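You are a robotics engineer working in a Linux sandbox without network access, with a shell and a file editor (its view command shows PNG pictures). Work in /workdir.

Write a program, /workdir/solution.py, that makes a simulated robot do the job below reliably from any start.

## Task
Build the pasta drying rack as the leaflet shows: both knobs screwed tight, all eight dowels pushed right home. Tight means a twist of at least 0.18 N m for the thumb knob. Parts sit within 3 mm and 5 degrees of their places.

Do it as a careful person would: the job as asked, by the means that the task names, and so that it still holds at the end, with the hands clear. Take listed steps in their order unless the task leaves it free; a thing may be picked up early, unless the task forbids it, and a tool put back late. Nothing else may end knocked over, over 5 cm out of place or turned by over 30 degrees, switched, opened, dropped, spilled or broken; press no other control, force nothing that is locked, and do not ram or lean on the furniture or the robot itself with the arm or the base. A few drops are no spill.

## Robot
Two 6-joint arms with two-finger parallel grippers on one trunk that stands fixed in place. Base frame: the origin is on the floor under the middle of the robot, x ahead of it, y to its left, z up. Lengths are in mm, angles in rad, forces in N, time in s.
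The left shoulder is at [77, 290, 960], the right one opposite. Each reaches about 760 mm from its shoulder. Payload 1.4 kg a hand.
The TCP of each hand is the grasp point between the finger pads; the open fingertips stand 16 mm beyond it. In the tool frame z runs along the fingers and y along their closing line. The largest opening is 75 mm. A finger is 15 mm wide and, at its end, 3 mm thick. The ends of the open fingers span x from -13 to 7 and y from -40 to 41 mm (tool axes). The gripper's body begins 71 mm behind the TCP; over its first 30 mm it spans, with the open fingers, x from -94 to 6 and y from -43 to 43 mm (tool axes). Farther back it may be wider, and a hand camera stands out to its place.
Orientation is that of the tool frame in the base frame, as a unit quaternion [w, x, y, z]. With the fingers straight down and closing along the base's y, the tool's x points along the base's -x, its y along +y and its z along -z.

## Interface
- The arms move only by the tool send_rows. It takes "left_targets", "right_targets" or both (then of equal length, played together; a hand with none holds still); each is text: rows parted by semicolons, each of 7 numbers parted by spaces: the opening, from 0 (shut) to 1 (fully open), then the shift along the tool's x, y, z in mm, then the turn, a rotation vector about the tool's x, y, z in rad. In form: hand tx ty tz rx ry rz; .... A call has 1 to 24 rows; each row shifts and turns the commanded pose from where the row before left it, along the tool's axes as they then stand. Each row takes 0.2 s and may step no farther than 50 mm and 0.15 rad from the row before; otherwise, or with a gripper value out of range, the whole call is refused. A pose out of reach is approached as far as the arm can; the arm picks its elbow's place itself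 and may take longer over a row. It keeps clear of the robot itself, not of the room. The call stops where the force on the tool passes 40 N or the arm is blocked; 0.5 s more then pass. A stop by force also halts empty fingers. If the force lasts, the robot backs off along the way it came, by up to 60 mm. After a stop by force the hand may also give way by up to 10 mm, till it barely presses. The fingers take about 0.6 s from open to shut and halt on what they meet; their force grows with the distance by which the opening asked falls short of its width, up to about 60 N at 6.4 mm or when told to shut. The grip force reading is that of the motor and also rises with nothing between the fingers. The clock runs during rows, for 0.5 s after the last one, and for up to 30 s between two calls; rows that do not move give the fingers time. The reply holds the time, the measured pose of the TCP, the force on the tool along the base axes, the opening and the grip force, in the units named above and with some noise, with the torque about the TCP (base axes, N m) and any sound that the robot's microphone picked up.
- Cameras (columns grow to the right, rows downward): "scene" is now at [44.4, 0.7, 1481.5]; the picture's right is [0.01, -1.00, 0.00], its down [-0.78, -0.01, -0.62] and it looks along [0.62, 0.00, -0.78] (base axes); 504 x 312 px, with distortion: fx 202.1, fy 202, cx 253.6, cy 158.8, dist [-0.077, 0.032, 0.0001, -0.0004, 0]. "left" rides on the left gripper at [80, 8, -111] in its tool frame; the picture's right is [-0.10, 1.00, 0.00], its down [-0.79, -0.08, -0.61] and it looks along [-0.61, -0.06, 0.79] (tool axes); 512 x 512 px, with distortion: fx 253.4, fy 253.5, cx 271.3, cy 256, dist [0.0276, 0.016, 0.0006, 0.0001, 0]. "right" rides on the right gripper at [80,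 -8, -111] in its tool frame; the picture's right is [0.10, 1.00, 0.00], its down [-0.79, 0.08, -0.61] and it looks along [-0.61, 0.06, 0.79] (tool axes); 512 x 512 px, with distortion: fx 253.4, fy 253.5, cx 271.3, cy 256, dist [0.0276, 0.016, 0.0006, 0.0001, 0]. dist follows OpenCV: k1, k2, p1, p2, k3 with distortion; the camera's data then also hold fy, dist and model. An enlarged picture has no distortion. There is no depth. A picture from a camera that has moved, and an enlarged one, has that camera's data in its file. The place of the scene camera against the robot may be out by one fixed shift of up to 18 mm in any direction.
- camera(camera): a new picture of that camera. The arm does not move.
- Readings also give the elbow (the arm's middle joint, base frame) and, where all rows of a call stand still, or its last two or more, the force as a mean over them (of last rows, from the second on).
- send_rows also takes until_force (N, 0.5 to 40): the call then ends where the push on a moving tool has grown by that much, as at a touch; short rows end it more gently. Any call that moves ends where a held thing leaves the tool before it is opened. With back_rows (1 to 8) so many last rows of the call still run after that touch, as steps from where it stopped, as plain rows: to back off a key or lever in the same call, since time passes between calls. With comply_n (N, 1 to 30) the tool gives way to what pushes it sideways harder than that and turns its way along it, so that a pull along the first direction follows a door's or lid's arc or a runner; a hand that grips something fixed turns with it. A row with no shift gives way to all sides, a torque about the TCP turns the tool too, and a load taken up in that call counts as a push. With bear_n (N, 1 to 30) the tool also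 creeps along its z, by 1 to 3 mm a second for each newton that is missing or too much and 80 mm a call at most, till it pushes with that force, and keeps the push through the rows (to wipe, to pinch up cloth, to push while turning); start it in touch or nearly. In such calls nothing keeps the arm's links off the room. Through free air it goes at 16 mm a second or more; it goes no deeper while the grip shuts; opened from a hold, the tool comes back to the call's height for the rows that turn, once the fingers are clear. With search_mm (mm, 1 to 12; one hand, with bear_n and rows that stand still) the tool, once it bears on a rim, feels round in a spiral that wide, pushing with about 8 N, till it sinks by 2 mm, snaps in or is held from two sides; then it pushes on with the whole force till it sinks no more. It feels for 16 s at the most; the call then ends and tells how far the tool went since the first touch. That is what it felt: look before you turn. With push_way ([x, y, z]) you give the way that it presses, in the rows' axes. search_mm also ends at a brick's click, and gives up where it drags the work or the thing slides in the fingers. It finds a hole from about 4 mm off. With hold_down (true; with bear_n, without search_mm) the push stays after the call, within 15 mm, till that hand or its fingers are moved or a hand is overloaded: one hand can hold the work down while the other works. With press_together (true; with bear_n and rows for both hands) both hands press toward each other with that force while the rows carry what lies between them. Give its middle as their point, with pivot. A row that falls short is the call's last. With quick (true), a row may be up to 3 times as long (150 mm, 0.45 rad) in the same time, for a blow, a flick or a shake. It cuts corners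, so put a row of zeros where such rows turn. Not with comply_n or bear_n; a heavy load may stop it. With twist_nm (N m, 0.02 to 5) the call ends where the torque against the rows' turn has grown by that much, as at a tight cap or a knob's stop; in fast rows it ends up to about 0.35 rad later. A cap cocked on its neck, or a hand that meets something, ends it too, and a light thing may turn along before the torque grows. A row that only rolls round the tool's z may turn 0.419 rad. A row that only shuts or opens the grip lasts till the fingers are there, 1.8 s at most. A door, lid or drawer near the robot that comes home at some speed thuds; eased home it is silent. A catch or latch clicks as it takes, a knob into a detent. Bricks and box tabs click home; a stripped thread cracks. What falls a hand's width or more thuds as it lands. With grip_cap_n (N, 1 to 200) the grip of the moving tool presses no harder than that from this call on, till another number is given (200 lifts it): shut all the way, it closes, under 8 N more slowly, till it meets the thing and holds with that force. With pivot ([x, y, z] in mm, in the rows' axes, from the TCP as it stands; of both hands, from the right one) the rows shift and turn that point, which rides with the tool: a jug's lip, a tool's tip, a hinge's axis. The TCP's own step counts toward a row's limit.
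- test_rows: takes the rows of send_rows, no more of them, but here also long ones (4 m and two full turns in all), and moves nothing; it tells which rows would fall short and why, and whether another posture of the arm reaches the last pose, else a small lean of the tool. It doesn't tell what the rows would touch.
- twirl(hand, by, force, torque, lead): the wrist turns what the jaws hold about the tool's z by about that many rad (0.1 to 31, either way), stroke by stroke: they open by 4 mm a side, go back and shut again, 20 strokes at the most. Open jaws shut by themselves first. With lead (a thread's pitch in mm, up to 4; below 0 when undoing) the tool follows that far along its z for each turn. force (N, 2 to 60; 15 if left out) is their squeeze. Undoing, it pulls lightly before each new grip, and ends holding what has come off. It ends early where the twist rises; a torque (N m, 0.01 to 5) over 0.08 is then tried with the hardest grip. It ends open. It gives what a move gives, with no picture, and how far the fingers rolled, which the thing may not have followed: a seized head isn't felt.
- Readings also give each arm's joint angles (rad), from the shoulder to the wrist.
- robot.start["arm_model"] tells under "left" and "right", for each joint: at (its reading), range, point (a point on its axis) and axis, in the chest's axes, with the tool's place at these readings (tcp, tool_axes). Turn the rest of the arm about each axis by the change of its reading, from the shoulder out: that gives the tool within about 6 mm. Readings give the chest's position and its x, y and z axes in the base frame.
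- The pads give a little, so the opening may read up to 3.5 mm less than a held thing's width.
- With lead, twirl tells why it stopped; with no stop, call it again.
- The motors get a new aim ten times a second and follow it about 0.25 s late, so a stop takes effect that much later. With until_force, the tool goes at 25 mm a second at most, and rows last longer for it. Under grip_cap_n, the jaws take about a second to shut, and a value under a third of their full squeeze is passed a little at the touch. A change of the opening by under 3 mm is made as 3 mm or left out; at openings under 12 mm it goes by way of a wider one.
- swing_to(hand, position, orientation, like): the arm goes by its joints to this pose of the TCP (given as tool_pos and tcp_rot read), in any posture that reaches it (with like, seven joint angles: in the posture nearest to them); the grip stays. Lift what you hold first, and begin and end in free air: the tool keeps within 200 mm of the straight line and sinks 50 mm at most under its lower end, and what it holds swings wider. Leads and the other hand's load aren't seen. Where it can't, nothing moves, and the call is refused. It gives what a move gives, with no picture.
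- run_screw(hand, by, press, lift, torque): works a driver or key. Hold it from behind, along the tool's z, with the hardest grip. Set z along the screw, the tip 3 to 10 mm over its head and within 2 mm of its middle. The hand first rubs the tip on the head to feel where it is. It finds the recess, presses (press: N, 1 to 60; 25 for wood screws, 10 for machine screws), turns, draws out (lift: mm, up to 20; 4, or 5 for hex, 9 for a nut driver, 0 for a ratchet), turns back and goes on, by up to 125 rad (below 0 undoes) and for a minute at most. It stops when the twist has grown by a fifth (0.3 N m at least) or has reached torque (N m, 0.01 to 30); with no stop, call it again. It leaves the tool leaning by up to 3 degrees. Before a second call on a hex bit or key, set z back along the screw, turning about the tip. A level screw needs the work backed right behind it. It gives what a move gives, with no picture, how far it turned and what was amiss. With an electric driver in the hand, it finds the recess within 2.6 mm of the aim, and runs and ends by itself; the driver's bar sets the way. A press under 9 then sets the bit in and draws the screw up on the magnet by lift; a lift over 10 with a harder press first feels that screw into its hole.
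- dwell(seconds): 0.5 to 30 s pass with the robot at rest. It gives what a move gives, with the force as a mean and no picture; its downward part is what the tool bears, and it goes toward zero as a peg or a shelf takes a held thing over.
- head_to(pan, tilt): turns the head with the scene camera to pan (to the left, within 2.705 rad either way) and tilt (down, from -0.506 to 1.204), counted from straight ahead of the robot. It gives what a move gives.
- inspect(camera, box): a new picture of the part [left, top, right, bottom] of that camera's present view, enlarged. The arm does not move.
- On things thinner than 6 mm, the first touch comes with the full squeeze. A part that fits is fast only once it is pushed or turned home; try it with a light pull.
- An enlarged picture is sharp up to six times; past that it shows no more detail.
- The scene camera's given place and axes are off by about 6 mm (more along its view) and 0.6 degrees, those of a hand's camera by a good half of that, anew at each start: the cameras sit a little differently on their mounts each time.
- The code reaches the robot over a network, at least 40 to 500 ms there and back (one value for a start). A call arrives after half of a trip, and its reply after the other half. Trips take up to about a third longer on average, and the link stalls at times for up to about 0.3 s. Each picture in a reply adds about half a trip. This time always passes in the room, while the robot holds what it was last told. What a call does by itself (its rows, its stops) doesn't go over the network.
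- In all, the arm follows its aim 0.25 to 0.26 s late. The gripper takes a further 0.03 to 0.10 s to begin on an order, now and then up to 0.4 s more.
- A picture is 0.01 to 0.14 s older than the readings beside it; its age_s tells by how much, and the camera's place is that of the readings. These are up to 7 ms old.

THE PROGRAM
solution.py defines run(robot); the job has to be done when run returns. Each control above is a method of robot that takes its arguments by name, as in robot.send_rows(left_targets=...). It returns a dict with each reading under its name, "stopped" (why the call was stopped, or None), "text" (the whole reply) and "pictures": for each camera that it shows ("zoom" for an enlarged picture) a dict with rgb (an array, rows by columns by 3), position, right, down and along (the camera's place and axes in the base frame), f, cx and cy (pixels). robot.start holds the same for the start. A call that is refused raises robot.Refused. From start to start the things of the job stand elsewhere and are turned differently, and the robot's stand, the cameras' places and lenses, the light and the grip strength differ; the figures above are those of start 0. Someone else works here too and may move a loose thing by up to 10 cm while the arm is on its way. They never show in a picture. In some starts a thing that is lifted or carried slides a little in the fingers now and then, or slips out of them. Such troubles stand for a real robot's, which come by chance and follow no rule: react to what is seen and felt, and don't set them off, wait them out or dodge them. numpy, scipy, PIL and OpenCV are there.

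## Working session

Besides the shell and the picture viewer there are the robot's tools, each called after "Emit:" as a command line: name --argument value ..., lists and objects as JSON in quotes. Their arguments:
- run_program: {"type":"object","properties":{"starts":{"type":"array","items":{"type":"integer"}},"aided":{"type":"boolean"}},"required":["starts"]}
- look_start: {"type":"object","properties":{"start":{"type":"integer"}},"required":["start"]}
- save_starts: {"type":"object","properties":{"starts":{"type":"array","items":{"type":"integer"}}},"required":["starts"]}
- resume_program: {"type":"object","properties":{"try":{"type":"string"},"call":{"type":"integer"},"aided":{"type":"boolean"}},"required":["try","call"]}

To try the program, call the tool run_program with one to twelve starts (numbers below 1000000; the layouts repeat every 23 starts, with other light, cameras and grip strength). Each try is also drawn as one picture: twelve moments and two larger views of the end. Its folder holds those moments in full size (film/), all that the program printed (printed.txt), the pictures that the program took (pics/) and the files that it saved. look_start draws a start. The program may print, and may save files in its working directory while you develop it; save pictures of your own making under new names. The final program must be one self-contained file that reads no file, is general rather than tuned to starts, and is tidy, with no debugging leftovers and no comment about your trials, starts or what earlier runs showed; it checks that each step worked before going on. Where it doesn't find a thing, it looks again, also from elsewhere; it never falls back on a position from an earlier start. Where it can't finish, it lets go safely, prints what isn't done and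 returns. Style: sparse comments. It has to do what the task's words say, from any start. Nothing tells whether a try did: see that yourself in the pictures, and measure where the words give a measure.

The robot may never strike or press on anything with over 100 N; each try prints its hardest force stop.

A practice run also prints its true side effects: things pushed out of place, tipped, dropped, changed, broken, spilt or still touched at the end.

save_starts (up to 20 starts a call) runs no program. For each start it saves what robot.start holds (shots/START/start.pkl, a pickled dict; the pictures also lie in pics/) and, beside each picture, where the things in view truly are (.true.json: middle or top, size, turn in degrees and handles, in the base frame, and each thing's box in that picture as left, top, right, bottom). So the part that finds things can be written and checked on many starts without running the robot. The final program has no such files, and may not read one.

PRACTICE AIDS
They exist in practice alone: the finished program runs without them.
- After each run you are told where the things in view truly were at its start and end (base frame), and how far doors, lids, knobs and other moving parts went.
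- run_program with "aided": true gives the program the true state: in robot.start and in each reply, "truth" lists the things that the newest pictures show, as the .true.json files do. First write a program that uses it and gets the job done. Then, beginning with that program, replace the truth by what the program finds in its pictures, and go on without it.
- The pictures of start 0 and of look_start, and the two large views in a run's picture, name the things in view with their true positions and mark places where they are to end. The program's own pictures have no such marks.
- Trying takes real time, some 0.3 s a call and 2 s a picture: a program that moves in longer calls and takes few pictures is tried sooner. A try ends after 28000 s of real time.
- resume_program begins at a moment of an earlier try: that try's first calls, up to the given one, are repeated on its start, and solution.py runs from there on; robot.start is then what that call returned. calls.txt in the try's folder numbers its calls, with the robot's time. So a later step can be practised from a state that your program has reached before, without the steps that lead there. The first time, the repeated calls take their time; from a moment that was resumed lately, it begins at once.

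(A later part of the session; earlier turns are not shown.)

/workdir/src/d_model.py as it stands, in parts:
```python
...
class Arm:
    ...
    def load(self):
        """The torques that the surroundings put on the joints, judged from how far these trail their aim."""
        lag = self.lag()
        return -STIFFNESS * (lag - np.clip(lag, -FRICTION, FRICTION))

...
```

```bash
cd /workdir/runs; for n in 023 026 028 032 033; do echo "=== $n"; cat ${n}_start7/solution.py; done
```

```text
=== 023
import sys; sys.path.insert(0,'/workdir/dev')
from dbg import *
def run(robot):
    tofile(); trace()
    j=load(Builder,robot,'cal7')
    a,b=sorted(j.posts,key=lambda p:-p.point()[1])
    j.set_post(a,100,j.board.pose()@flat((-40,-20,10),5*DEG)); truth(j,['post','foot'])
    j.set_post(b,-100); truth(j,['post','foot'])
    save(j,'posts7')
=== 026
import sys; sys.path.insert(0,'/workdir/dev')
from dbg import *
def run(robot):
    tofile()
    j=load(Builder,robot,'posts7')
    j.posts.sort(key=lambda p:-p.point()[0])
    j.park(j.left); j.park(j.right)
    j.set_beam(); del j.feed
    truth(j,['post','foot','beam'])
    j.park(j.left)
    save(j,'beam7'); trace()
    k=max(j.knobs,key=lambda k:k.point()[0])
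    j.start_knob(k,j.posts[0]); j.trim=j.feed.trim; j.out=j.feed.out; del j.feed
    truth(j,['knob'])
    save(j,'knob7')
=== 028
import sys; sys.path.insert(0,'/workdir/dev')
from dbg import *
def wrench(arm,point):
    P,A=arm.joints(arm.q)
    J=np.vstack([np.cross(A,point-P).T/1000,A.T])
    return np.linalg.solve(J.T,STIFFNESS*arm.lag())
def run(robot):
    tofile()
    j=load(Builder,robot,'knob7')
    for a in (j.left,j.right): a.mount=inv(a.tool)@camera_pose(pickle.load(open('/workdir/shots/7/start.pkl','rb'))['pictures'][a.side])
    arm=j.right; post=j.posts[0]; knob=[k for k in j.knobs if k.parent is arm][0]
    top=post.point(0,0,STUD_TOP)
    def tr(): print('  true:',sorted({(t['name'][-5:],tuple(t['centre']),t['yaw'],t['tilt']) for t in j.truth.values() if t['name'].split()[-1] in ('knob','beam','post') and t['centre'][0]>350}))
    def look():
        knob.loosen(spread((0.05,0.05,0.5),0)); j.foot.loosen(NUDGED); j.truth={}
        j.look([top + EZ * 25, top - EZ * 30], [arm.camera], 30, [knob, j.beam, post])
        print('   gap', knob.value[2,3]-218); tr()
    X0=shift(np.r_[(top-knob.point())[:2],0])@arm.pose()
    j.play({arm:[j.aim_for(arm,turn_about(top,EZ*a*DEG)@X0,[(-EZ*2,top)]) for a in np.linspace(0,-62,12)[1:]]})
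    X1=turn_about(top,EZ*-62*DEG)@X0
    z=arm.pose()[2,3]; j.line(arm,shift(0,0,9)@X1); print('rose',arm.pose()[2,3]-z)
    j.line(arm,shift(0,0,1)@X1)
    j.grip(arm,46); knob.place(post,shift(0,0,223.8),spread((0.1,0.1,0.2),(0.3,0.3,0)))
    j.park(j.left)
    def hand(yaw,pitch,h):
        R=tool_axes(yaw,pitch); return pose(R,post.point(0,0,218+h+4)-R@(6,0,16))
    room=j.room(arm,ignore=[knob],width=46)
    yaws=np.arange(-60,150,3)*DEG
    for p in (30,35,40,45,50):
        Q,m=arm.ik(np.array([hand(y,p*DEG,0) for y in yaws])); c=room.clearance(Q)
        Q2,_=arm.ik(np.array([hand(y,(p-4)*DEG,0) for y in yaws])); c2=room.clearance(Q2)
        g=(m>0.06)&(c>2)&(c2>2); print(p,''.join('#' if x else '.' for x in g),yaws[g].min()/DEG,yaws[g].max()/DEG, c.max())
        if p==40: lo,hi=yaws[g].min(),yaws[g].max()
    p=40*DEG; trim=np.zeros(3)
    j.line(arm,hand(lo,p,8),10)
    for k in range(30):
        h=knob.value[2,3]-218
        n=int((hi-lo)/0.12)+1
        j.play({arm:[j.aim_for(arm,shift(trim+EZ*4*(i<n-2))@hand(y,p,h)) for i,y in enumerate(np.linspace(lo,hi,n+1)[1:])]})
        look()
        d,w=gap(arm.pose(),hand(hi,p,h)); trim+=0.6*d; print(k,'miss',d,w/DEG,'trim',trim)
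        if knob.value[2,3]-218<0.9: break
        j.grip(arm,0)
        j.play({arm:[j.aim_for(arm,hand(y,p,h)) for y in np.linspace(hi,lo,n+1)[1:]]}); st(j,arm,'end'); print('    wrench',wrench(arm,top))
        j.grip(arm,46); knob.value[2,3]-=(hi-lo)/2/np.pi
        print('    after opening',gap(arm.pose(),hand(lo,p,h))[0])
    j.span=lo,hi; j.trim=trim
    save(j,'knob7b')
=== 032
import sys; sys.path.insert(0,'/workdir/dev')
from dbg import *
def run(robot):
    tofile()
    j=load(Builder,robot,'knob7b',fits=False)
    arm=j.right; post=j.posts[0]; knob=[k for k in j.knobs if k.parent is post][0]
    X=arm.aim=arm.read_pose; q=Rotation.from_matrix(X[:3,:3]).as_quat()
    j.call('swing_to',hand=arm.side,position=X[:3,3].tolist(),orientation=[q[3],*q[:3]])
    top=post.point(0,0,STUD_TOP)
    def tr():
        j.truth={}; j.view(j.world.head,[top,j.foot.point()]); 
        return sorted({(t['name'][-4:],t['yaw'],t['tilt'])+(tuple(t['centre']) if 'foot' in t['name'] else ()) for t in j.truth.values() if t['name'].split()[-1] in ('knob','foot','beam','post') and t['centre'][0]>350})
    def hand(yaw,pitch,h):
        R=tool_axes(yaw,pitch); return pose(R,post.point(0,0,218+h+4)-R@(6,0,16))
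    lo,hi=j.span; p=40*DEG; h=0.0
    for k in range(6):
        n=int((hi-lo)/0.12)+1
        j.settle(arm,hand(hi,p,h),1.5)
        j.grip(arm,0)
        tight=0
        for y in np.arange(hi,lo-1e-3,-(3 if k>=1 else 6)*DEG)[1:]:
            j.line(arm,hand(y,p,h))
            d,w=gap(arm.read_pose,arm.aim)
            print(k,'yaw %.0f'%(y/DEG),'lag',d.round(1),(w/DEG).round(2),'q',(arm.lag()/DEG).round(1),'M',j.reply['right_moment'],tr() if k>=0 else '', [l for l in j.reply['text'].split('\n') if 'sound' in l or 'heard' in l or 'crack' in l])
            tight=abs([t for t in tr() if t[0]=='foot'][0][1]+86)>=3
            if tight: break
        if tight: break
        j.grip(arm,46)
        j.play({arm:[j.aim_for(arm,shift(EZ*4*(i<n-2))@hand(y,p,h)) for i,y in enumerate(np.linspace(lo,hi,n+1)[1:])]})
    j.line(arm,hand(y-w[2],p,h)); print(tr())
    j.grip(arm,46); print(tr())
    j.line(arm,arm.pose()@shift(0,0,-50))
    save(j,'knob7c')
=== 033
import sys; sys.path.insert(0,'/workdir/dev')
from dbg import *
def run(robot):
    tofile()
    j=load(Builder,robot,'knob7c')
    L,R=j.left,j.right
    for a in (L,R):
        X=a.aim=a.read_pose; q=Rotation.from_matrix(X[:3,:3]).as_quat()
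        j.call('swing_to',hand=a.side,position=X[:3,3].tolist(),orientation=[q[3],*q[:3]])
    j.foot.loosen(spread((5,5,0),(0,0,4)))
    j.look(apply(j.foot.pose(),corners((-125,-60,0),(125,60,220))),j.cameras(),10)
    j.park(R)
    j.world.fit(j.overview())
    truth(j,['foot','beam','dowel'])
    d=max([d for d in j.dowels if d.point()[1]>0],key=lambda d:d.point()[0])
    if d.pose()[1,0]>0: d.place(d.parent,d.value@flat((0,0,0),np.pi),spread((0.5, 0.5, 0.2), (0, 0.1, 0.2)))
    Rg=tool_axes(0,75*DEG)
    j.pick(L,d,pose(Rg,(0,0,-10)-Rg@(6,0,16)),30,12,[(-4,0,0),(4,0,0)],45)
    j.line(L,shift(0,0,40)@L.pose(),10)
    DEPTH=20
    goal=lambda: j.beam.pose()@flat((63,22-DEPTH+75,0),-np.pi/2)
    f=Feed(j,L,d,goal,(75,0,0),EX); trace()
    j.travel(L,f.hand(DEPTH+20))
    mouth=j.beam.point(63,22,0)
    def look():
        d.loosen(SLIDES,L.pose()); j.foot.loosen(NUDGED)
        j.look([mouth,d.point(-75,0,0)],j.cameras(),35,[d,j.beam]+j.posts)
        print('   doubt',d.doubt(j.beam,(75,0,0)),'aside',f.aside(),f.distance())
        print('  true:',sorted({(t['name'][-5:],tuple(t['centre']),t['yaw'],t['tilt']) for t in j.truth.values() if t['name'].split()[-1] in ('beam','dowel') and t['centre'][2]>850}))
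    look()
    j.vantage(R,mouth+EY*40,35,15,260)
    look()
    f.move(DEPTH+18); f.approach(DEPTH+9,2,0.35); look()
    f.approach(DEPTH+2.5,1.2,0.22); look()
    f.approach(1,1.5,0,6); look()
    j.trim=f.trim; j.out=f.out; j.d=d
    save(j,'dowel7')
```

```bash
cd /workdir; cat runs/033_start7/log.txt | cut -c1-220 | head -70; cat runs/032_start7/log.txt | cut -c1-200 | tail -42; sed -n 1,200p bak/src_a/h_scene.py | grep -n "def find_parts" -A40 | head -5
```

```text
LOADED knob7c call 477 t 669.5 robot t 669.5
  fit86 [481] l2+s2 t=672 (0.6s) s=3.0 bo:1.00/160 fo:0.97/171 be:0.99/126 po:1.00/24 po:0.97/70 do:0.90/48 do:0.97/72 do:0.95/63 do:0.97/80 do:0.83/26 do:0.96/28 do:0.96/27 do:0.96/26 kn:0.85/39 kn:0.96/22
  fit87 [485] s2+s2+s2 t=677 (0.4s) s=0.6 bo:1.00/299 fo:0.90/162 be:1.00/110 po:1.00/43 do:0.92/60 do:0.96/61 do:0.73/62 do:0.90/59 do:0.77/61 do:0.89/59 do:0.95/60 do:0.88/57 kn:0.86/44
  est-true: foot [ 3.1 -4.4  0.1] beam [ 3.2 -4.5  0.7] dowel [ 5.3 -3.9  0.3] dowel [ 5.4 -2.5  0.2] dowel [ 5.7 -2.5  0.1] dowel [ 5.3 -2.3  0.3] dowel [ 1.8 -7.4  0.2] dowel [ 1.8 -7.6  0.2] dowel [ 1.6 -3.8  0.2] dow
  true: [(' foot', [400.0, 28.0, 762.0], -90.0, 0), (' beam', [400.0, 28.0, 957.0], -90.0, 0), ('dowel', [323.0, 337.0, 766.0], -180.0, 90), ('dowel', [363.0, 338.0, 766.0], -180.0, 90), ('dowel', [403.0, 338.0, 766.0], 
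  fit88 [488] l2 t=683 (0.2s) s=1.8 bo:1.00/6 do:0.79/17 do:0.92/95 do:0.95/112 do:1.00/66
  fit89 [497] l1+s5 t=695 (0.2s) s=1.2 do:0.97/103 be:0.98/144 po:0.77/46 po:1.00/62
   doubt [0.31 0.4  0.43] aside [ 0.94 -0.   -0.94] 40.10129961335951
  true: [(' beam', (400.0, 28.0, 957.0), -90.0, 0), ('dowel', (463.0, 145.0, 957.0), 26.0, 90)]
  fit90 [501] l1+r3+s5 t=700 (0.3s) s=1.2 do:0.97/142 be:0.98/378 po:0.79/45 po:1.00/62
   doubt [0.25 0.33 0.2 ] aside [ 0.79 -0.   -0.9 ] 39.70723302217772
  true: [(' beam', (400.0, 28.0, 957.0), -90.0, 0), ('dowel', (463.0, 145.0, 957.0), 27.0, 90)]
  [502] F0 out 38.0 dist 38.7 aside [-0.4  0.  -1. ] ang [ 0.5 -0.2  0.1] trim [0. 0. 0.] [0. 0. 0.] F [ 4.4 -0.9  1.3] w 10.9
  [503] F0 out 36.0 dist 36.7 aside [ 0.  -0.   2.6] ang [ 0.1 -0.1  0.2] trim [-0.1  0.  -0.3] [ 0.2 -0.1  0. ] F [-5.9  2.5 -2.7] w 10.9
  [504] F0 out 34.0 dist 34.4 aside [ 1.2 -0.   1.3] ang [ 0.2 -0.1  0.2] trim [-0.1 -0.   0.6] [ 0.2 -0.1  0.1] F [-2.3  1.4 -1.5] w 10.9
  [505] F0 out 32.0 dist 31.2 aside [ 0.2  0.  -3.3] ang [ 0.   0.2 -0.3] trim [ 0.3 -0.   1. ] [ 0.3 -0.2  0.2] F [-3.1  0.8 -0.7] w 10.9
  [506] F0 out 30.0 dist 29.4 aside [-0.3  0.  -1.3] ang [ 0.1  0.1 -0.2] trim [ 0.3 -0.  -0.1] [ 0.3 -0.1  0.1] F [-1.6  1.3 -0.6] w 10.9
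  [507] F0 out 28.0 dist 27.8 aside [-0.7  0.  -1.3] ang [ 0.1  0.1 -0.3] trim [ 0.2 -0.  -0.6] [ 0.3 -0.1  0. ] F [-4.8  1.4 -1.3] w 10.9
  fit91 [510] l1+r3+s5 t=709 (0.3s) s=1.4 do:0.95/139 be:0.96/404 po:0.82/48 po:0.93/66
   doubt [0.23 0.33 0.19] aside [-0.14  0.   -1.3 ] 28.50150597072605
  true: [(' beam', (400.0, 28.0, 957.0), -90.0, 0), ('dowel', (463.0, 134.0, 958.0), -14.0, 90)]
  [511] F0 out 26.8 dist 26.7 aside [-0.3  0.  -1.3] ang [-0.1  0.3  0. ] trim [ 0.2 -0.  -0.9] [ 0.3 -0.1 -0. ] F [-1.8  0.8 -0.9] w 10.9
  [512] F0 out 25.6 dist 26.2 aside [-0.2  0.  -1.2] ang [-0.1  0.1  0. ] trim [ 0.1  0.  -1.2] [ 0.3  0.  -0. ] F [-2.   0.7  0. ] w 10.9
  [513] F0 out 24.4 dist 24.8 aside [ 0.8 -0.  -0.7] ang [-0.1  0.2  0.2] trim [ 0.1  0.  -1.4] [ 0.3  0.  -0. ] F [-2.   1.6 -1.6] w 10.9
  [514] F0 out 23.2 dist 23.6 aside [-0.2 -0.   0.8] ang [-0.2  0.1  0.2] trim [ 0.2  0.  -1.6] [0.2 0.1 0. ] F [-7.9  4.1 -4.1] w 10.9
  [515] F0 out 22.0 dist 23.5 aside [-1.1  0.   0.4] ang [-0.   0.2 -0.1] trim [ 0.2  0.  -1.4] [0.2 0.1 0. ] F [-4.7  1.6 -2.3] w 10.9
  [516] F0 out 20.8 dist 21.8 aside [-0.4  0.   0.5] ang [-0.   0.2 -0.1] trim [-0.   0.  -1.3] [0.2 0.1 0. ] F [-2.   0.8 -0.6] w 10.9
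  fit92 [519] l1+r3+s5 t=717 (0.3s) s=1.2 do:0.96/133 be:0.93/404 po:0.93/49 po:0.97/66
   doubt [0.21 0.34 0.22] aside [ 0.52 -0.    0.74] 22.263567578397772
  true: [(' beam', (400.0, 28.0, 957.0), -90.0, 0), ('dowel', (463.0, 127.0, 956.0), -37.0, 90)]
  [520] F0 out 19.3 dist 20.4 aside [ 0.  -0.   0.7] ang [-0.1  0.2 -0.1] trim [-0.   0.  -1.3] [0.2 0.1 0. ] F [-0.2  0.2 -0.6] w 10.9
  [521] F0 out 17.8 dist 18.4 aside [ 0.6 -0.   0.2] ang [-0.1  0.2 -0.1] trim [-0.   0.  -1.3] [0.2 0.1 0. ] F [-3.4  2.1 -1.7] w 10.9
  [522] F0 out 16.3 dist 17.6 aside [-0.8  0.   0.2] ang [ 0.   0.3 -0.1] trim [-0.   0.  -1.3] [0.2 0.1 0. ] F [-3.   1.6 -1.5] w 10.9
  [523] F0 out 14.8 dist 15.7 aside [-1.1  0.   0.1] ang [ 0.   0.3 -0.1] trim [-0.   0.  -1.3] [0.2 0.1 0. ] F [-8.9  2.6 -4.2] w 10.9
  [524] F0 out 13.3 dist 14.0 aside [-1.   0.   0.2] ang [ 0.   0.3 -0.1] trim [-0.   0.  -1.3] [0.2 0.1 0. ] F [-2.8  1.  -1.5] w 10.9
  [525] F0 out 11.8 dist 12.4 aside [-0.3  0.   0.1] ang [ 0.   0.3 -0.1] trim [-0.   0.  -1.3] [0.2 0.1 0. ] F [-9.3  5.2 -3.8] w 10.9
  [526] F0 out 10.3 dist 11.2 aside [-0.7  0.   0.3] ang [ 0.   0.3 -0.1] trim [-0.   0.  -1.3] [0.2 0.1 0. ] F [-2.9  1.9 -0.8] w 10.9
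  [527] F0 out 8.8 dist 10.0 aside [-0.2  0.   0.1] ang [ 0.   0.3 -0.1] trim [-0.   0.  -1.3] [0.2 0.1 0. ] F [-1.   1.1 -0.9] w 10.9
  [528] F0 out 7.3 dist 7.8 aside [-0.6  0.   0.4] ang [ 0.   0.3 -0.1] trim [-0.   0.  -1.3] [0.2 0.1 0. ] F [-4.5  2.3 -1.5] w 10.9
  [529] F0 out 5.8 dist 6.9 aside [-0.5  0.   0.3] ang [ 0.1  0.3 -0.1] trim [-0.   0.  -1.3] [0.2 0.1 0. ] F [-4.6  1.9 -2.3] w 10.9
  [530] F0 out 4.3 dist 4.9 aside [-0.6  0.   0.2] ang [ 0.1  0.3 -0.1] trim [-0.   0.  -1.3] [0.2 0.1 0. ] F [-3.7  1.1 -1.7] w 10.9
  [531] F0 out 2.8 dist 3.7 aside [-0.9  0.   0.2] ang [ 0.1  0.2 -0.1] trim [-0.   0.  -1.3] [0.2 0.1 0. ] F [-3.7  1.6 -1.7] w 10.9
  [532] F0 out 1.3 dist 2.5 aside [-0.5  0.   0.4] ang [ 0.1  0.1 -0. ] trim [-0.   0.  -1.3] [0.2 0.1 0. ] F [-2.2  1.  -1.1] w 10.9
  [533] F0 out -0.2 dist 1.9 aside [-0.4  0.  -0.3] ang [ 0.2  0.2 -0.2] trim [-0.   0.  -1.3] [0.2 0.1 0. ] F [-3.8  1.6 -1.7] w 10.9
  [534] F0 out -1.7 dist -0.6 aside [-0.4  0.  -0.2] ang [ 0.1  0.3 -0.1] trim [-0.   0.  -1.3] [0.2 0.1 0. ] F [-3.6  2.3 -1.2] w 10.9
  fit93 [537] l1+r3+s5 t=736 (0.3s) s=1.9 do:0.92/115 be:0.96/416 po:0.99/60 po:0.98/72
   doubt [0.21 0.37 0.34] aside [ 0.47 -0.   -0.11] 0.19978081204447576
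  true: [(' beam', (400.0, 28.0, 957.0), -90.0, 0), ('dowel', (463.0, 105.0, 957.0), -1.0, 90)]
CHECKPOINT dowel7 call 537 t 735.9
LOADED knob7b call 387 t 593.3 robot t 593.7
0 yaw 84 lag [ 0.2 -0.6 -0.8] [-0.27 -0.04 -0.17] q [ 0.  -0.   0.1  0.   0.3  0. ] M [-0.13, 0.13, 0.13] [('beam', -86.0, 0), ('foot', -86.0, 0, 403.0, 21.0, 762.0), ('knob', 83.0, 0), ('post', -88.0
0 yaw 78 lag [-0.1  0.3 -0.3] [-0.34  0.02 -0.21] q [ 0.1  0.1 -0.2  0.2  0.5  0.1] M [-0.03, 0.01, 0.05] [('beam', -86.0, 0), ('foot', -86.0, 0, 403.0, 21.0, 762.0), ('knob', 78.0, 0), ('post', -88.0
0 yaw 72 lag [-0.3 -0.2 -0.7] [-0.25 -0.16 -0.23] q [ 0.1 -0.2  0.4 -0.3  0.5  0.1] M [-0.08, 0.01, 0.09] [('beam', -86.0, 0), ('foot', -86.0, 0, 403.0, 21.0, 762.0), ('knob', 72.0, 0), ('post', -88.0
0 yaw 66 lag [-0.6 -0.3 -0.7] [-0.4  -0.17 -0.48] q [ 0.2 -0.3  0.5 -0.3  0.8  0.2] M [-0.04, 0.04, 0.1] [('beam', -86.0, 0), ('foot', -86.0, 0, 403.0, 21.0, 762.0), ('knob', 66.0, 0), ('post', -88.0,
0 yaw 60 lag [-0.6 -0.6 -0.6] [-0.34 -0.06 -0.45] q [ 0.2 -0.2  0.4 -0.1  0.7  0.2] M [-0.17, 0.1, 0.11] [('beam', -86.0, 0), ('foot', -86.0, 0, 403.0, 21.0, 762.0), ('knob', 60.0, 0), ('post', -88.0,
0 yaw 54 lag [-0.5 -0.2 -1.2] [-0.38  0.12 -0.57] q [ 0.2 -0.   0.1  0.1  0.8  0.3] M [-0.07, 0.04, 0.09] [('beam', -86.0, 0), ('foot', -86.0, 0, 403.0, 21.0, 762.0), ('knob', 54.0, 0), ('post', -88.0
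0 yaw 48 lag [-0.6 -0.2 -0.5] [-0.27  0.05 -0.76] q [ 0.3 -0.1  0.2  0.   0.9  0.5] M [-0.08, -0.02, 0.08] [('beam', -86.0, 0), ('foot', -86.0, 0, 403.0, 21.0, 762.0), ('knob', 48.0, 0), ('post', -88.
0 yaw 42 lag [-0.4 -0.2 -0.3] [-0.24 -0.03 -0.55] q [ 0.2 -0.1  0.1  0.   0.7  0.3] M [-0.07, 0.01, 0.07] [('beam', -86.0, 0), ('foot', -86.0, 0, 403.0, 21.0, 762.0), ('knob', 42.0, 0), ('post', -88.0
0 yaw 36 lag [-0.4 -0.6 -0.4] [-0.21  0.17 -0.58] q [ 0.1  0.  -0.1  0.3  0.6  0.4] M [-0.06, -0.01, 0.11] [('beam', -86.0, 0), ('foot', -86.0, 0, 403.0, 21.0, 762.0), ('knob', 36.0, 0), ('post', -88.
0 yaw 30 lag [ 0.  -0.6 -0.1] [-0.07  0.12 -0.72] q [ 0.1  0.1 -0.1  0.3  0.6  0.5] M [0.08, -0.16, 0.1] [('beam', -86.0, 0), ('foot', -86.0, 0, 403.0, 21.0, 762.0), ('knob', 31.0, 0), ('post', -88.0,
0 yaw 24 lag [ 0.5 -0.1 -0.2] [-0.25  0.19 -0.7 ] q [ 0.1  0.4 -0.7  0.7  0.7  0.5] M [0.07, -0.18, 0.12] [('beam', -86.0, 0), ('foot', -86.0, 0, 403.0, 21.0, 762.0), ('knob', 25.0, 0), ('post', -88.0
0 yaw 18 lag [-0.1  0.7 -0.5] [-0.25  0.2  -0.8 ] q [ 0.3  0.5 -0.8  0.8  0.8  0.7] M [0.15, -0.16, 0.17] [('beam', -87.0, 0), ('foot', -86.0, 0, 403.0, 21.0, 762.0), ('knob', 19.0, 0), ('post', -89.0
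1 yaw 87 lag [0.2 0.4 0. ] [-0.05 -0.01 -0.54] q [ 0.1 -0.4  0.7 -0.8  0.4  0.7] M [-0.13, 0.04, 0.25] [('beam', -87.0, 0), ('foot', -86.0, 0, 403.0, 21.0, 762.0), ('knob', 17.0, 0), ('post', -89.0, 0
1 yaw 84 lag [-0.2  1.4  0. ] [-0.12  0.12 -0.37] q [ 0.2  0.  -0.  -0.2  0.4  0.6] M [-0.1, 0.08, 0.17] [('beam', -87.0, 0), ('foot', -86.0, 0, 403.0, 21.0, 762.0), ('knob', 14.0, 0), ('post', -89.0,
1 yaw 81 lag [-0.1  1.4  0.2] [-0.3   0.09 -0.69] q [ 0.3 -0.1 -0.  -0.3  0.8  0.9] M [-0.11, 0.11, 0.15] [('beam', -87.0, 0), ('foot', -86.0, 0, 403.0, 21.0, 762.0), ('knob', 11.0, 0), ('post', -89.0
1 yaw 78 lag [-0.1  0.6  0.7] [-0.15  0.14 -1.23] q [ 0.2 -0.5  0.7 -0.9  1.   1.4] M [0.02, 0.03, 0.34] [('beam', -87.0, 0), ('foot', -86.0, 0, 403.0, 21.0, 762.0), ('knob', 8.0, 0), ('post', -89.0, 
1 yaw 75 lag [-0.   0.6  0.2] [-0.21  0.22 -1.04] q [ 0.2 -0.2  0.3 -0.4  0.9  1.1] M [-0.09, 0.05, 0.36] [('beam', -87.0, 0), ('foot', -86.0, 0, 403.0, 21.0, 762.0), ('knob', 5.0, 0), ('post', -89.0,
1 yaw 72 lag [-0.2  0.2  0.4] [-0.07  0.18 -1.77] q [ 0.3 -0.7  1.2 -1.3  1.4  1.9] M [-0.13, -0.06, 0.41] [('beam', -87.0, 0), ('foot', -86.0, 0, 403.0, 21.0, 762.0), ('knob', 3.0, 0), ('post', -89.0
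1 yaw 69 lag [0.1 0.1 0.2] [-0.24  0.41 -1.57] q [ 0.3 -0.2  0.3 -0.4  1.3  1.6] M [-0.14, 0.05, 0.45] [('beam', -87.0, 0), ('foot', -86.0, 0, 403.0, 21.0, 762.0), ('knob', 0.0, 0), ('post', -89.0, 0)
1 yaw 66 lag [-0.   0.2  0.2] [-0.32  0.53 -1.96] q [ 0.4 -0.2  0.2 -0.3  1.6  1.9] M [-0.12, 0.05, 0.43] [('beam', -87.0, 0), ('foot', -86.0, 0, 403.0, 21.0, 762.0), ('knob', -3.0, 0), ('post', -89.0
1 yaw 63 lag [ 0.  -0.2  0.5] [-0.35  0.76 -2.08] q [ 0.3 -0.1 -0.2  0.3  1.7  2. ] M [-0.09, 0.05, 0.53] [('beam', -87.0, 1), ('foot', -86.0, 0, 403.0, 21.0, 762.0), ('knob', -5.0, 1), ('post', -89.0
1 yaw 60 lag [ 0.2 -0.5  0.4] [-0.25  0.9  -2.49] q [ 0.3 -0.1 -0.2  0.2  1.9  2.3] M [-0.05, 0.12, 0.61] [('beam', -88.0, 1), ('foot', -86.0, 0, 403.0, 21.0, 762.0), ('knob', -8.0, 1), ('post', -90.0
1 yaw 57 lag [ 0.3 -1.  -0. ] [-0.02  0.98 -2.71] q [ 0.3 -0.2  0.   0.   1.9  2.5] M [-0.05, 0.07, 0.69] [('beam', -88.0, 1), ('foot', -86.0, 0, 403.0, 21.0, 762.0), ('knob', -11.0, 1), ('post', -90.
1 yaw 54 lag [ 1.8 -1.6  0. ] [ 0.27  0.6  -2.19] q [-0.  -0.1  0.1 -0.3  1.3  2. ] M [-0.1, -0.04, 0.43] [('beam', -91.0, 1), ('foot', -90.0, 0, 400.0, 28.0, 762.0), ('knob', -14.0, 1), ('post', -93.
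[('beam', -90.0, 1), ('foot', -90.0, 0, 400.0, 28.0, 762.0), ('knob', -14.0, 1), ('post', -92.0, 1)]
[('beam', -90.0, 0), ('foot', -90.0, 0, 400.0, 28.0, 762.0), ('knob', -13.0, 0), ('post', -92.0, 0)]
CHECKPOINT knob7c call 477 t 669.5
38:    def find_parts(self):
39-        views = self.overview()
40-        self.world.fit(views)
41-        survey, add = Survey(self.world, views, self.board), self.world.add
42-        half_turn = np.arange(-90, 90, 3.0) * DEG
```

View /workdir/start0/pics/000_scene.png

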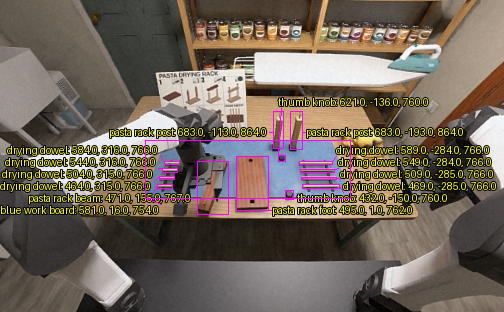

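```bash
cd /workdir; cat tab.py; python3 - <<'E'
import json,glob
for s in range(23):
    T={}
    for f in glob.glob(f'shots/{s}/**/*.true.json',recursive=True):
        d=json.load(open(f))
        d=d if isinstance(d,list) else d.get('things',d)
        for t in d: T[t['name'],tuple(t['centre'])]=t
    g=lambda n:[t for t in T.values() if t['name'].endswith(n)]
    f=lambda t:'(%d,%d,%d|%d,%d)'%(*t['centre'],t['yaw'],t['tilt'])
    print(s,'B',*map(f,g('board')),'F',*map(f,g('foot')),'Be',*map(f,g('beam')),'K',*map(f,g('knob')))
E
cat dev/reach.py | head -60
```

```text
import json,pickle,sys
for s in range(23):
    try: d=pickle.load(open(f'shots/{s}/start.pkl','rb'))
    except Exception: continue
    th={}
    for c in ['scene','left','right']:
        for t in json.load(open(f'shots/{s}/pics/000_{c}.true.json'))['things']:
            th[(t['name'],tuple(t['centre']))]=t
    print('==',s,d['left_tool_pos'],d['right_tool_pos'],d['head pan, tilt'],d['chest position'])
    for k in sorted(th):
        t=th[k]
        if 'dowel' in k[0]: continue
        print('   ',t['name'],t['centre'],t.get('size'),t.get('yaw'))
    print('    dowels',[(tuple(int(x) for x in t['centre'][:2]),t['yaw']) for k,t in sorted(th.items()) if 'dowel' in k[0]])
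0 B (581,16,754|-90,0) F (495,1,762|-88,0) Be (471,155,767|78,0) K (621,-136,760|-23,0) (432,-150,760|-31,0)
1 B F (526,108,762|-90,0) Be (525,263,767|-90,0) K (542,-51,760|-103,0) (386,14,760|-91,0)
2 B (497,82,754|-89,0) F (517,82,762|-89,0) Be (475,221,767|103,0) K (531,-36,760|-146,0) (349,-90,760|-6,0)
3 B (430,17,754|-91,0) F (479,9,762|91,0) Be (473,132,767|-83,0) K (453,-104,760|93,0) (218,-111,748|-69,180)
4 B F (519,50,762|-82,0) Be (569,176,767|-91,0) K (570,-139,760|-84,0) (447,-125,760|82,0)
5 B (438,6,754|-90,0) F (458,6,762|-90,0) Be (328,109,767|91,0) K (485,-128,760|-44,0) (351,-100,760|-19,0)
6 B (482,88,754|-91,0) F (466,126,762|106,0) Be (469,266,767|92,0) K (524,-63,760|-65,0) (341,-67,760|37,0)
7 B (440,38,754|-90,0) F (460,38,762|-90,0) Be (459,193,767|-90,0) K (445,-124,760|164,0) (303,-111,760|-24,0)
8 B (489,77,754|-89,0) F (436,90,762|80,0) Be (505,232,767|-89,0) K (483,-98,760|-112,0) (347,-65,760|54,0)
9 B (553,15,754|-90,0) F (554,34,762|106,0) Be (545,196,767|-91,0) K (543,-125,760|-90,0) (378,-83,755|94,26)
10 B (538,-26,754|-88,0) F (558,-25,762|-88,0) Be (499,114,767|93,0) K (553,-131,760|80,0) (373,-111,757|-97,43)
11 B (549,-41,754|-91,0) F (569,-42,762|-91,0) Be (571,113,767|-91,0) K (552,-162,760|15,0) (396,-127,760|-130,0)
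12 B (437,21,754|-91,0) F (457,21,762|-91,0) Be (471,144,767|-83,0) K (460,-145,760|-4,0) (352,-130,760|-178,0)
13 B (431,10,754|-92,0) F (451,9,762|-92,0) Be (459,115,767|86,0) K (439,-108,760|-166,0) (296,-95,760|-53,0)
14 B F (516,-36,762|-90,0) Be (516,119,767|-90,0) K (486,-176,760|-90,0) (341,-147,760|-151,0)
15 B F (555,-23,762|-93,0) Be (411,116,767|79,0) K (544,-191,760|-4,0) (395,-164,760|-153,0)
16 B (541,-14,754|-90,0) F (561,-14,762|-90,0) Be (450,131,767|74,0) K (539,-116,760|31,0) (400,-175,760|-119,0)
17 B F (518,87,762|-103,0) Be (569,235,767|-91,0) K (563,-88,760|27,0) (410,-38,760|-175,0)
18 B (492,-29,754|-90,0) F (533,8,762|-87,0) Be (413,148,767|-87,0) K (524,-200,760|-137,0) (346,-157,760|-175,0)
19 B (534,-39,754|-92,0) F (457,-40,762|-116,0) Be (494,110,767|89,0) K (538,-187,760|178,0) (369,-190,760|-51,0)
20 B (544,-26,754|-89,0) F (551,-2,762|76,0) Be (563,129,767|-89,0) K (552,-148,760|2,0) (407,-160,760|76,0)
21 B (541,29,754|-88,0) F (470,22,762|94,0) Be (463,137,767|94,0) K (599,-140,760|-137,0) (432,-132,760|78,0)
22 B (445,-41,754|-89,0) F (465,-41,762|-89,0) Be (421,109,767|90,0) K (461,-149,760|89,0) (367,-182,760|-89,0)
import sys; sys.path.insert(0,'/workdir/src')
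from h_scene import *
import pickle
np.set_printoptions(precision=2,suppress=True,linewidth=200)
s=pickle.load(open('/workdir/shots/1/start.pkl','rb'))
w=World(s); L,R=w.arms['left'],w.arms['right']
if __name__=='__main__':
    print(R.links,R.wrist_in_tool,R.shoulder,R.crank)
    for z in (990,925,770):
        print('z',z)
        for r in range(330,700,30):
            out=[]
            for p in (20,30,40,45,50,55,60,70,80):
                ys=np.arange(-180,180,3)
                X=np.array([pose(tool_axes(y*DEG,p*DEG),(60+r,-300,z)) for y in ys])
                m=R.ik(X)[1]>0.03
                k=60
                while k<119 and m[k]: k+=1
                out.append('%d:%3d'%(p,ys[k]-3 if m[60] else -1))
            print(r,' '.join(out))
```

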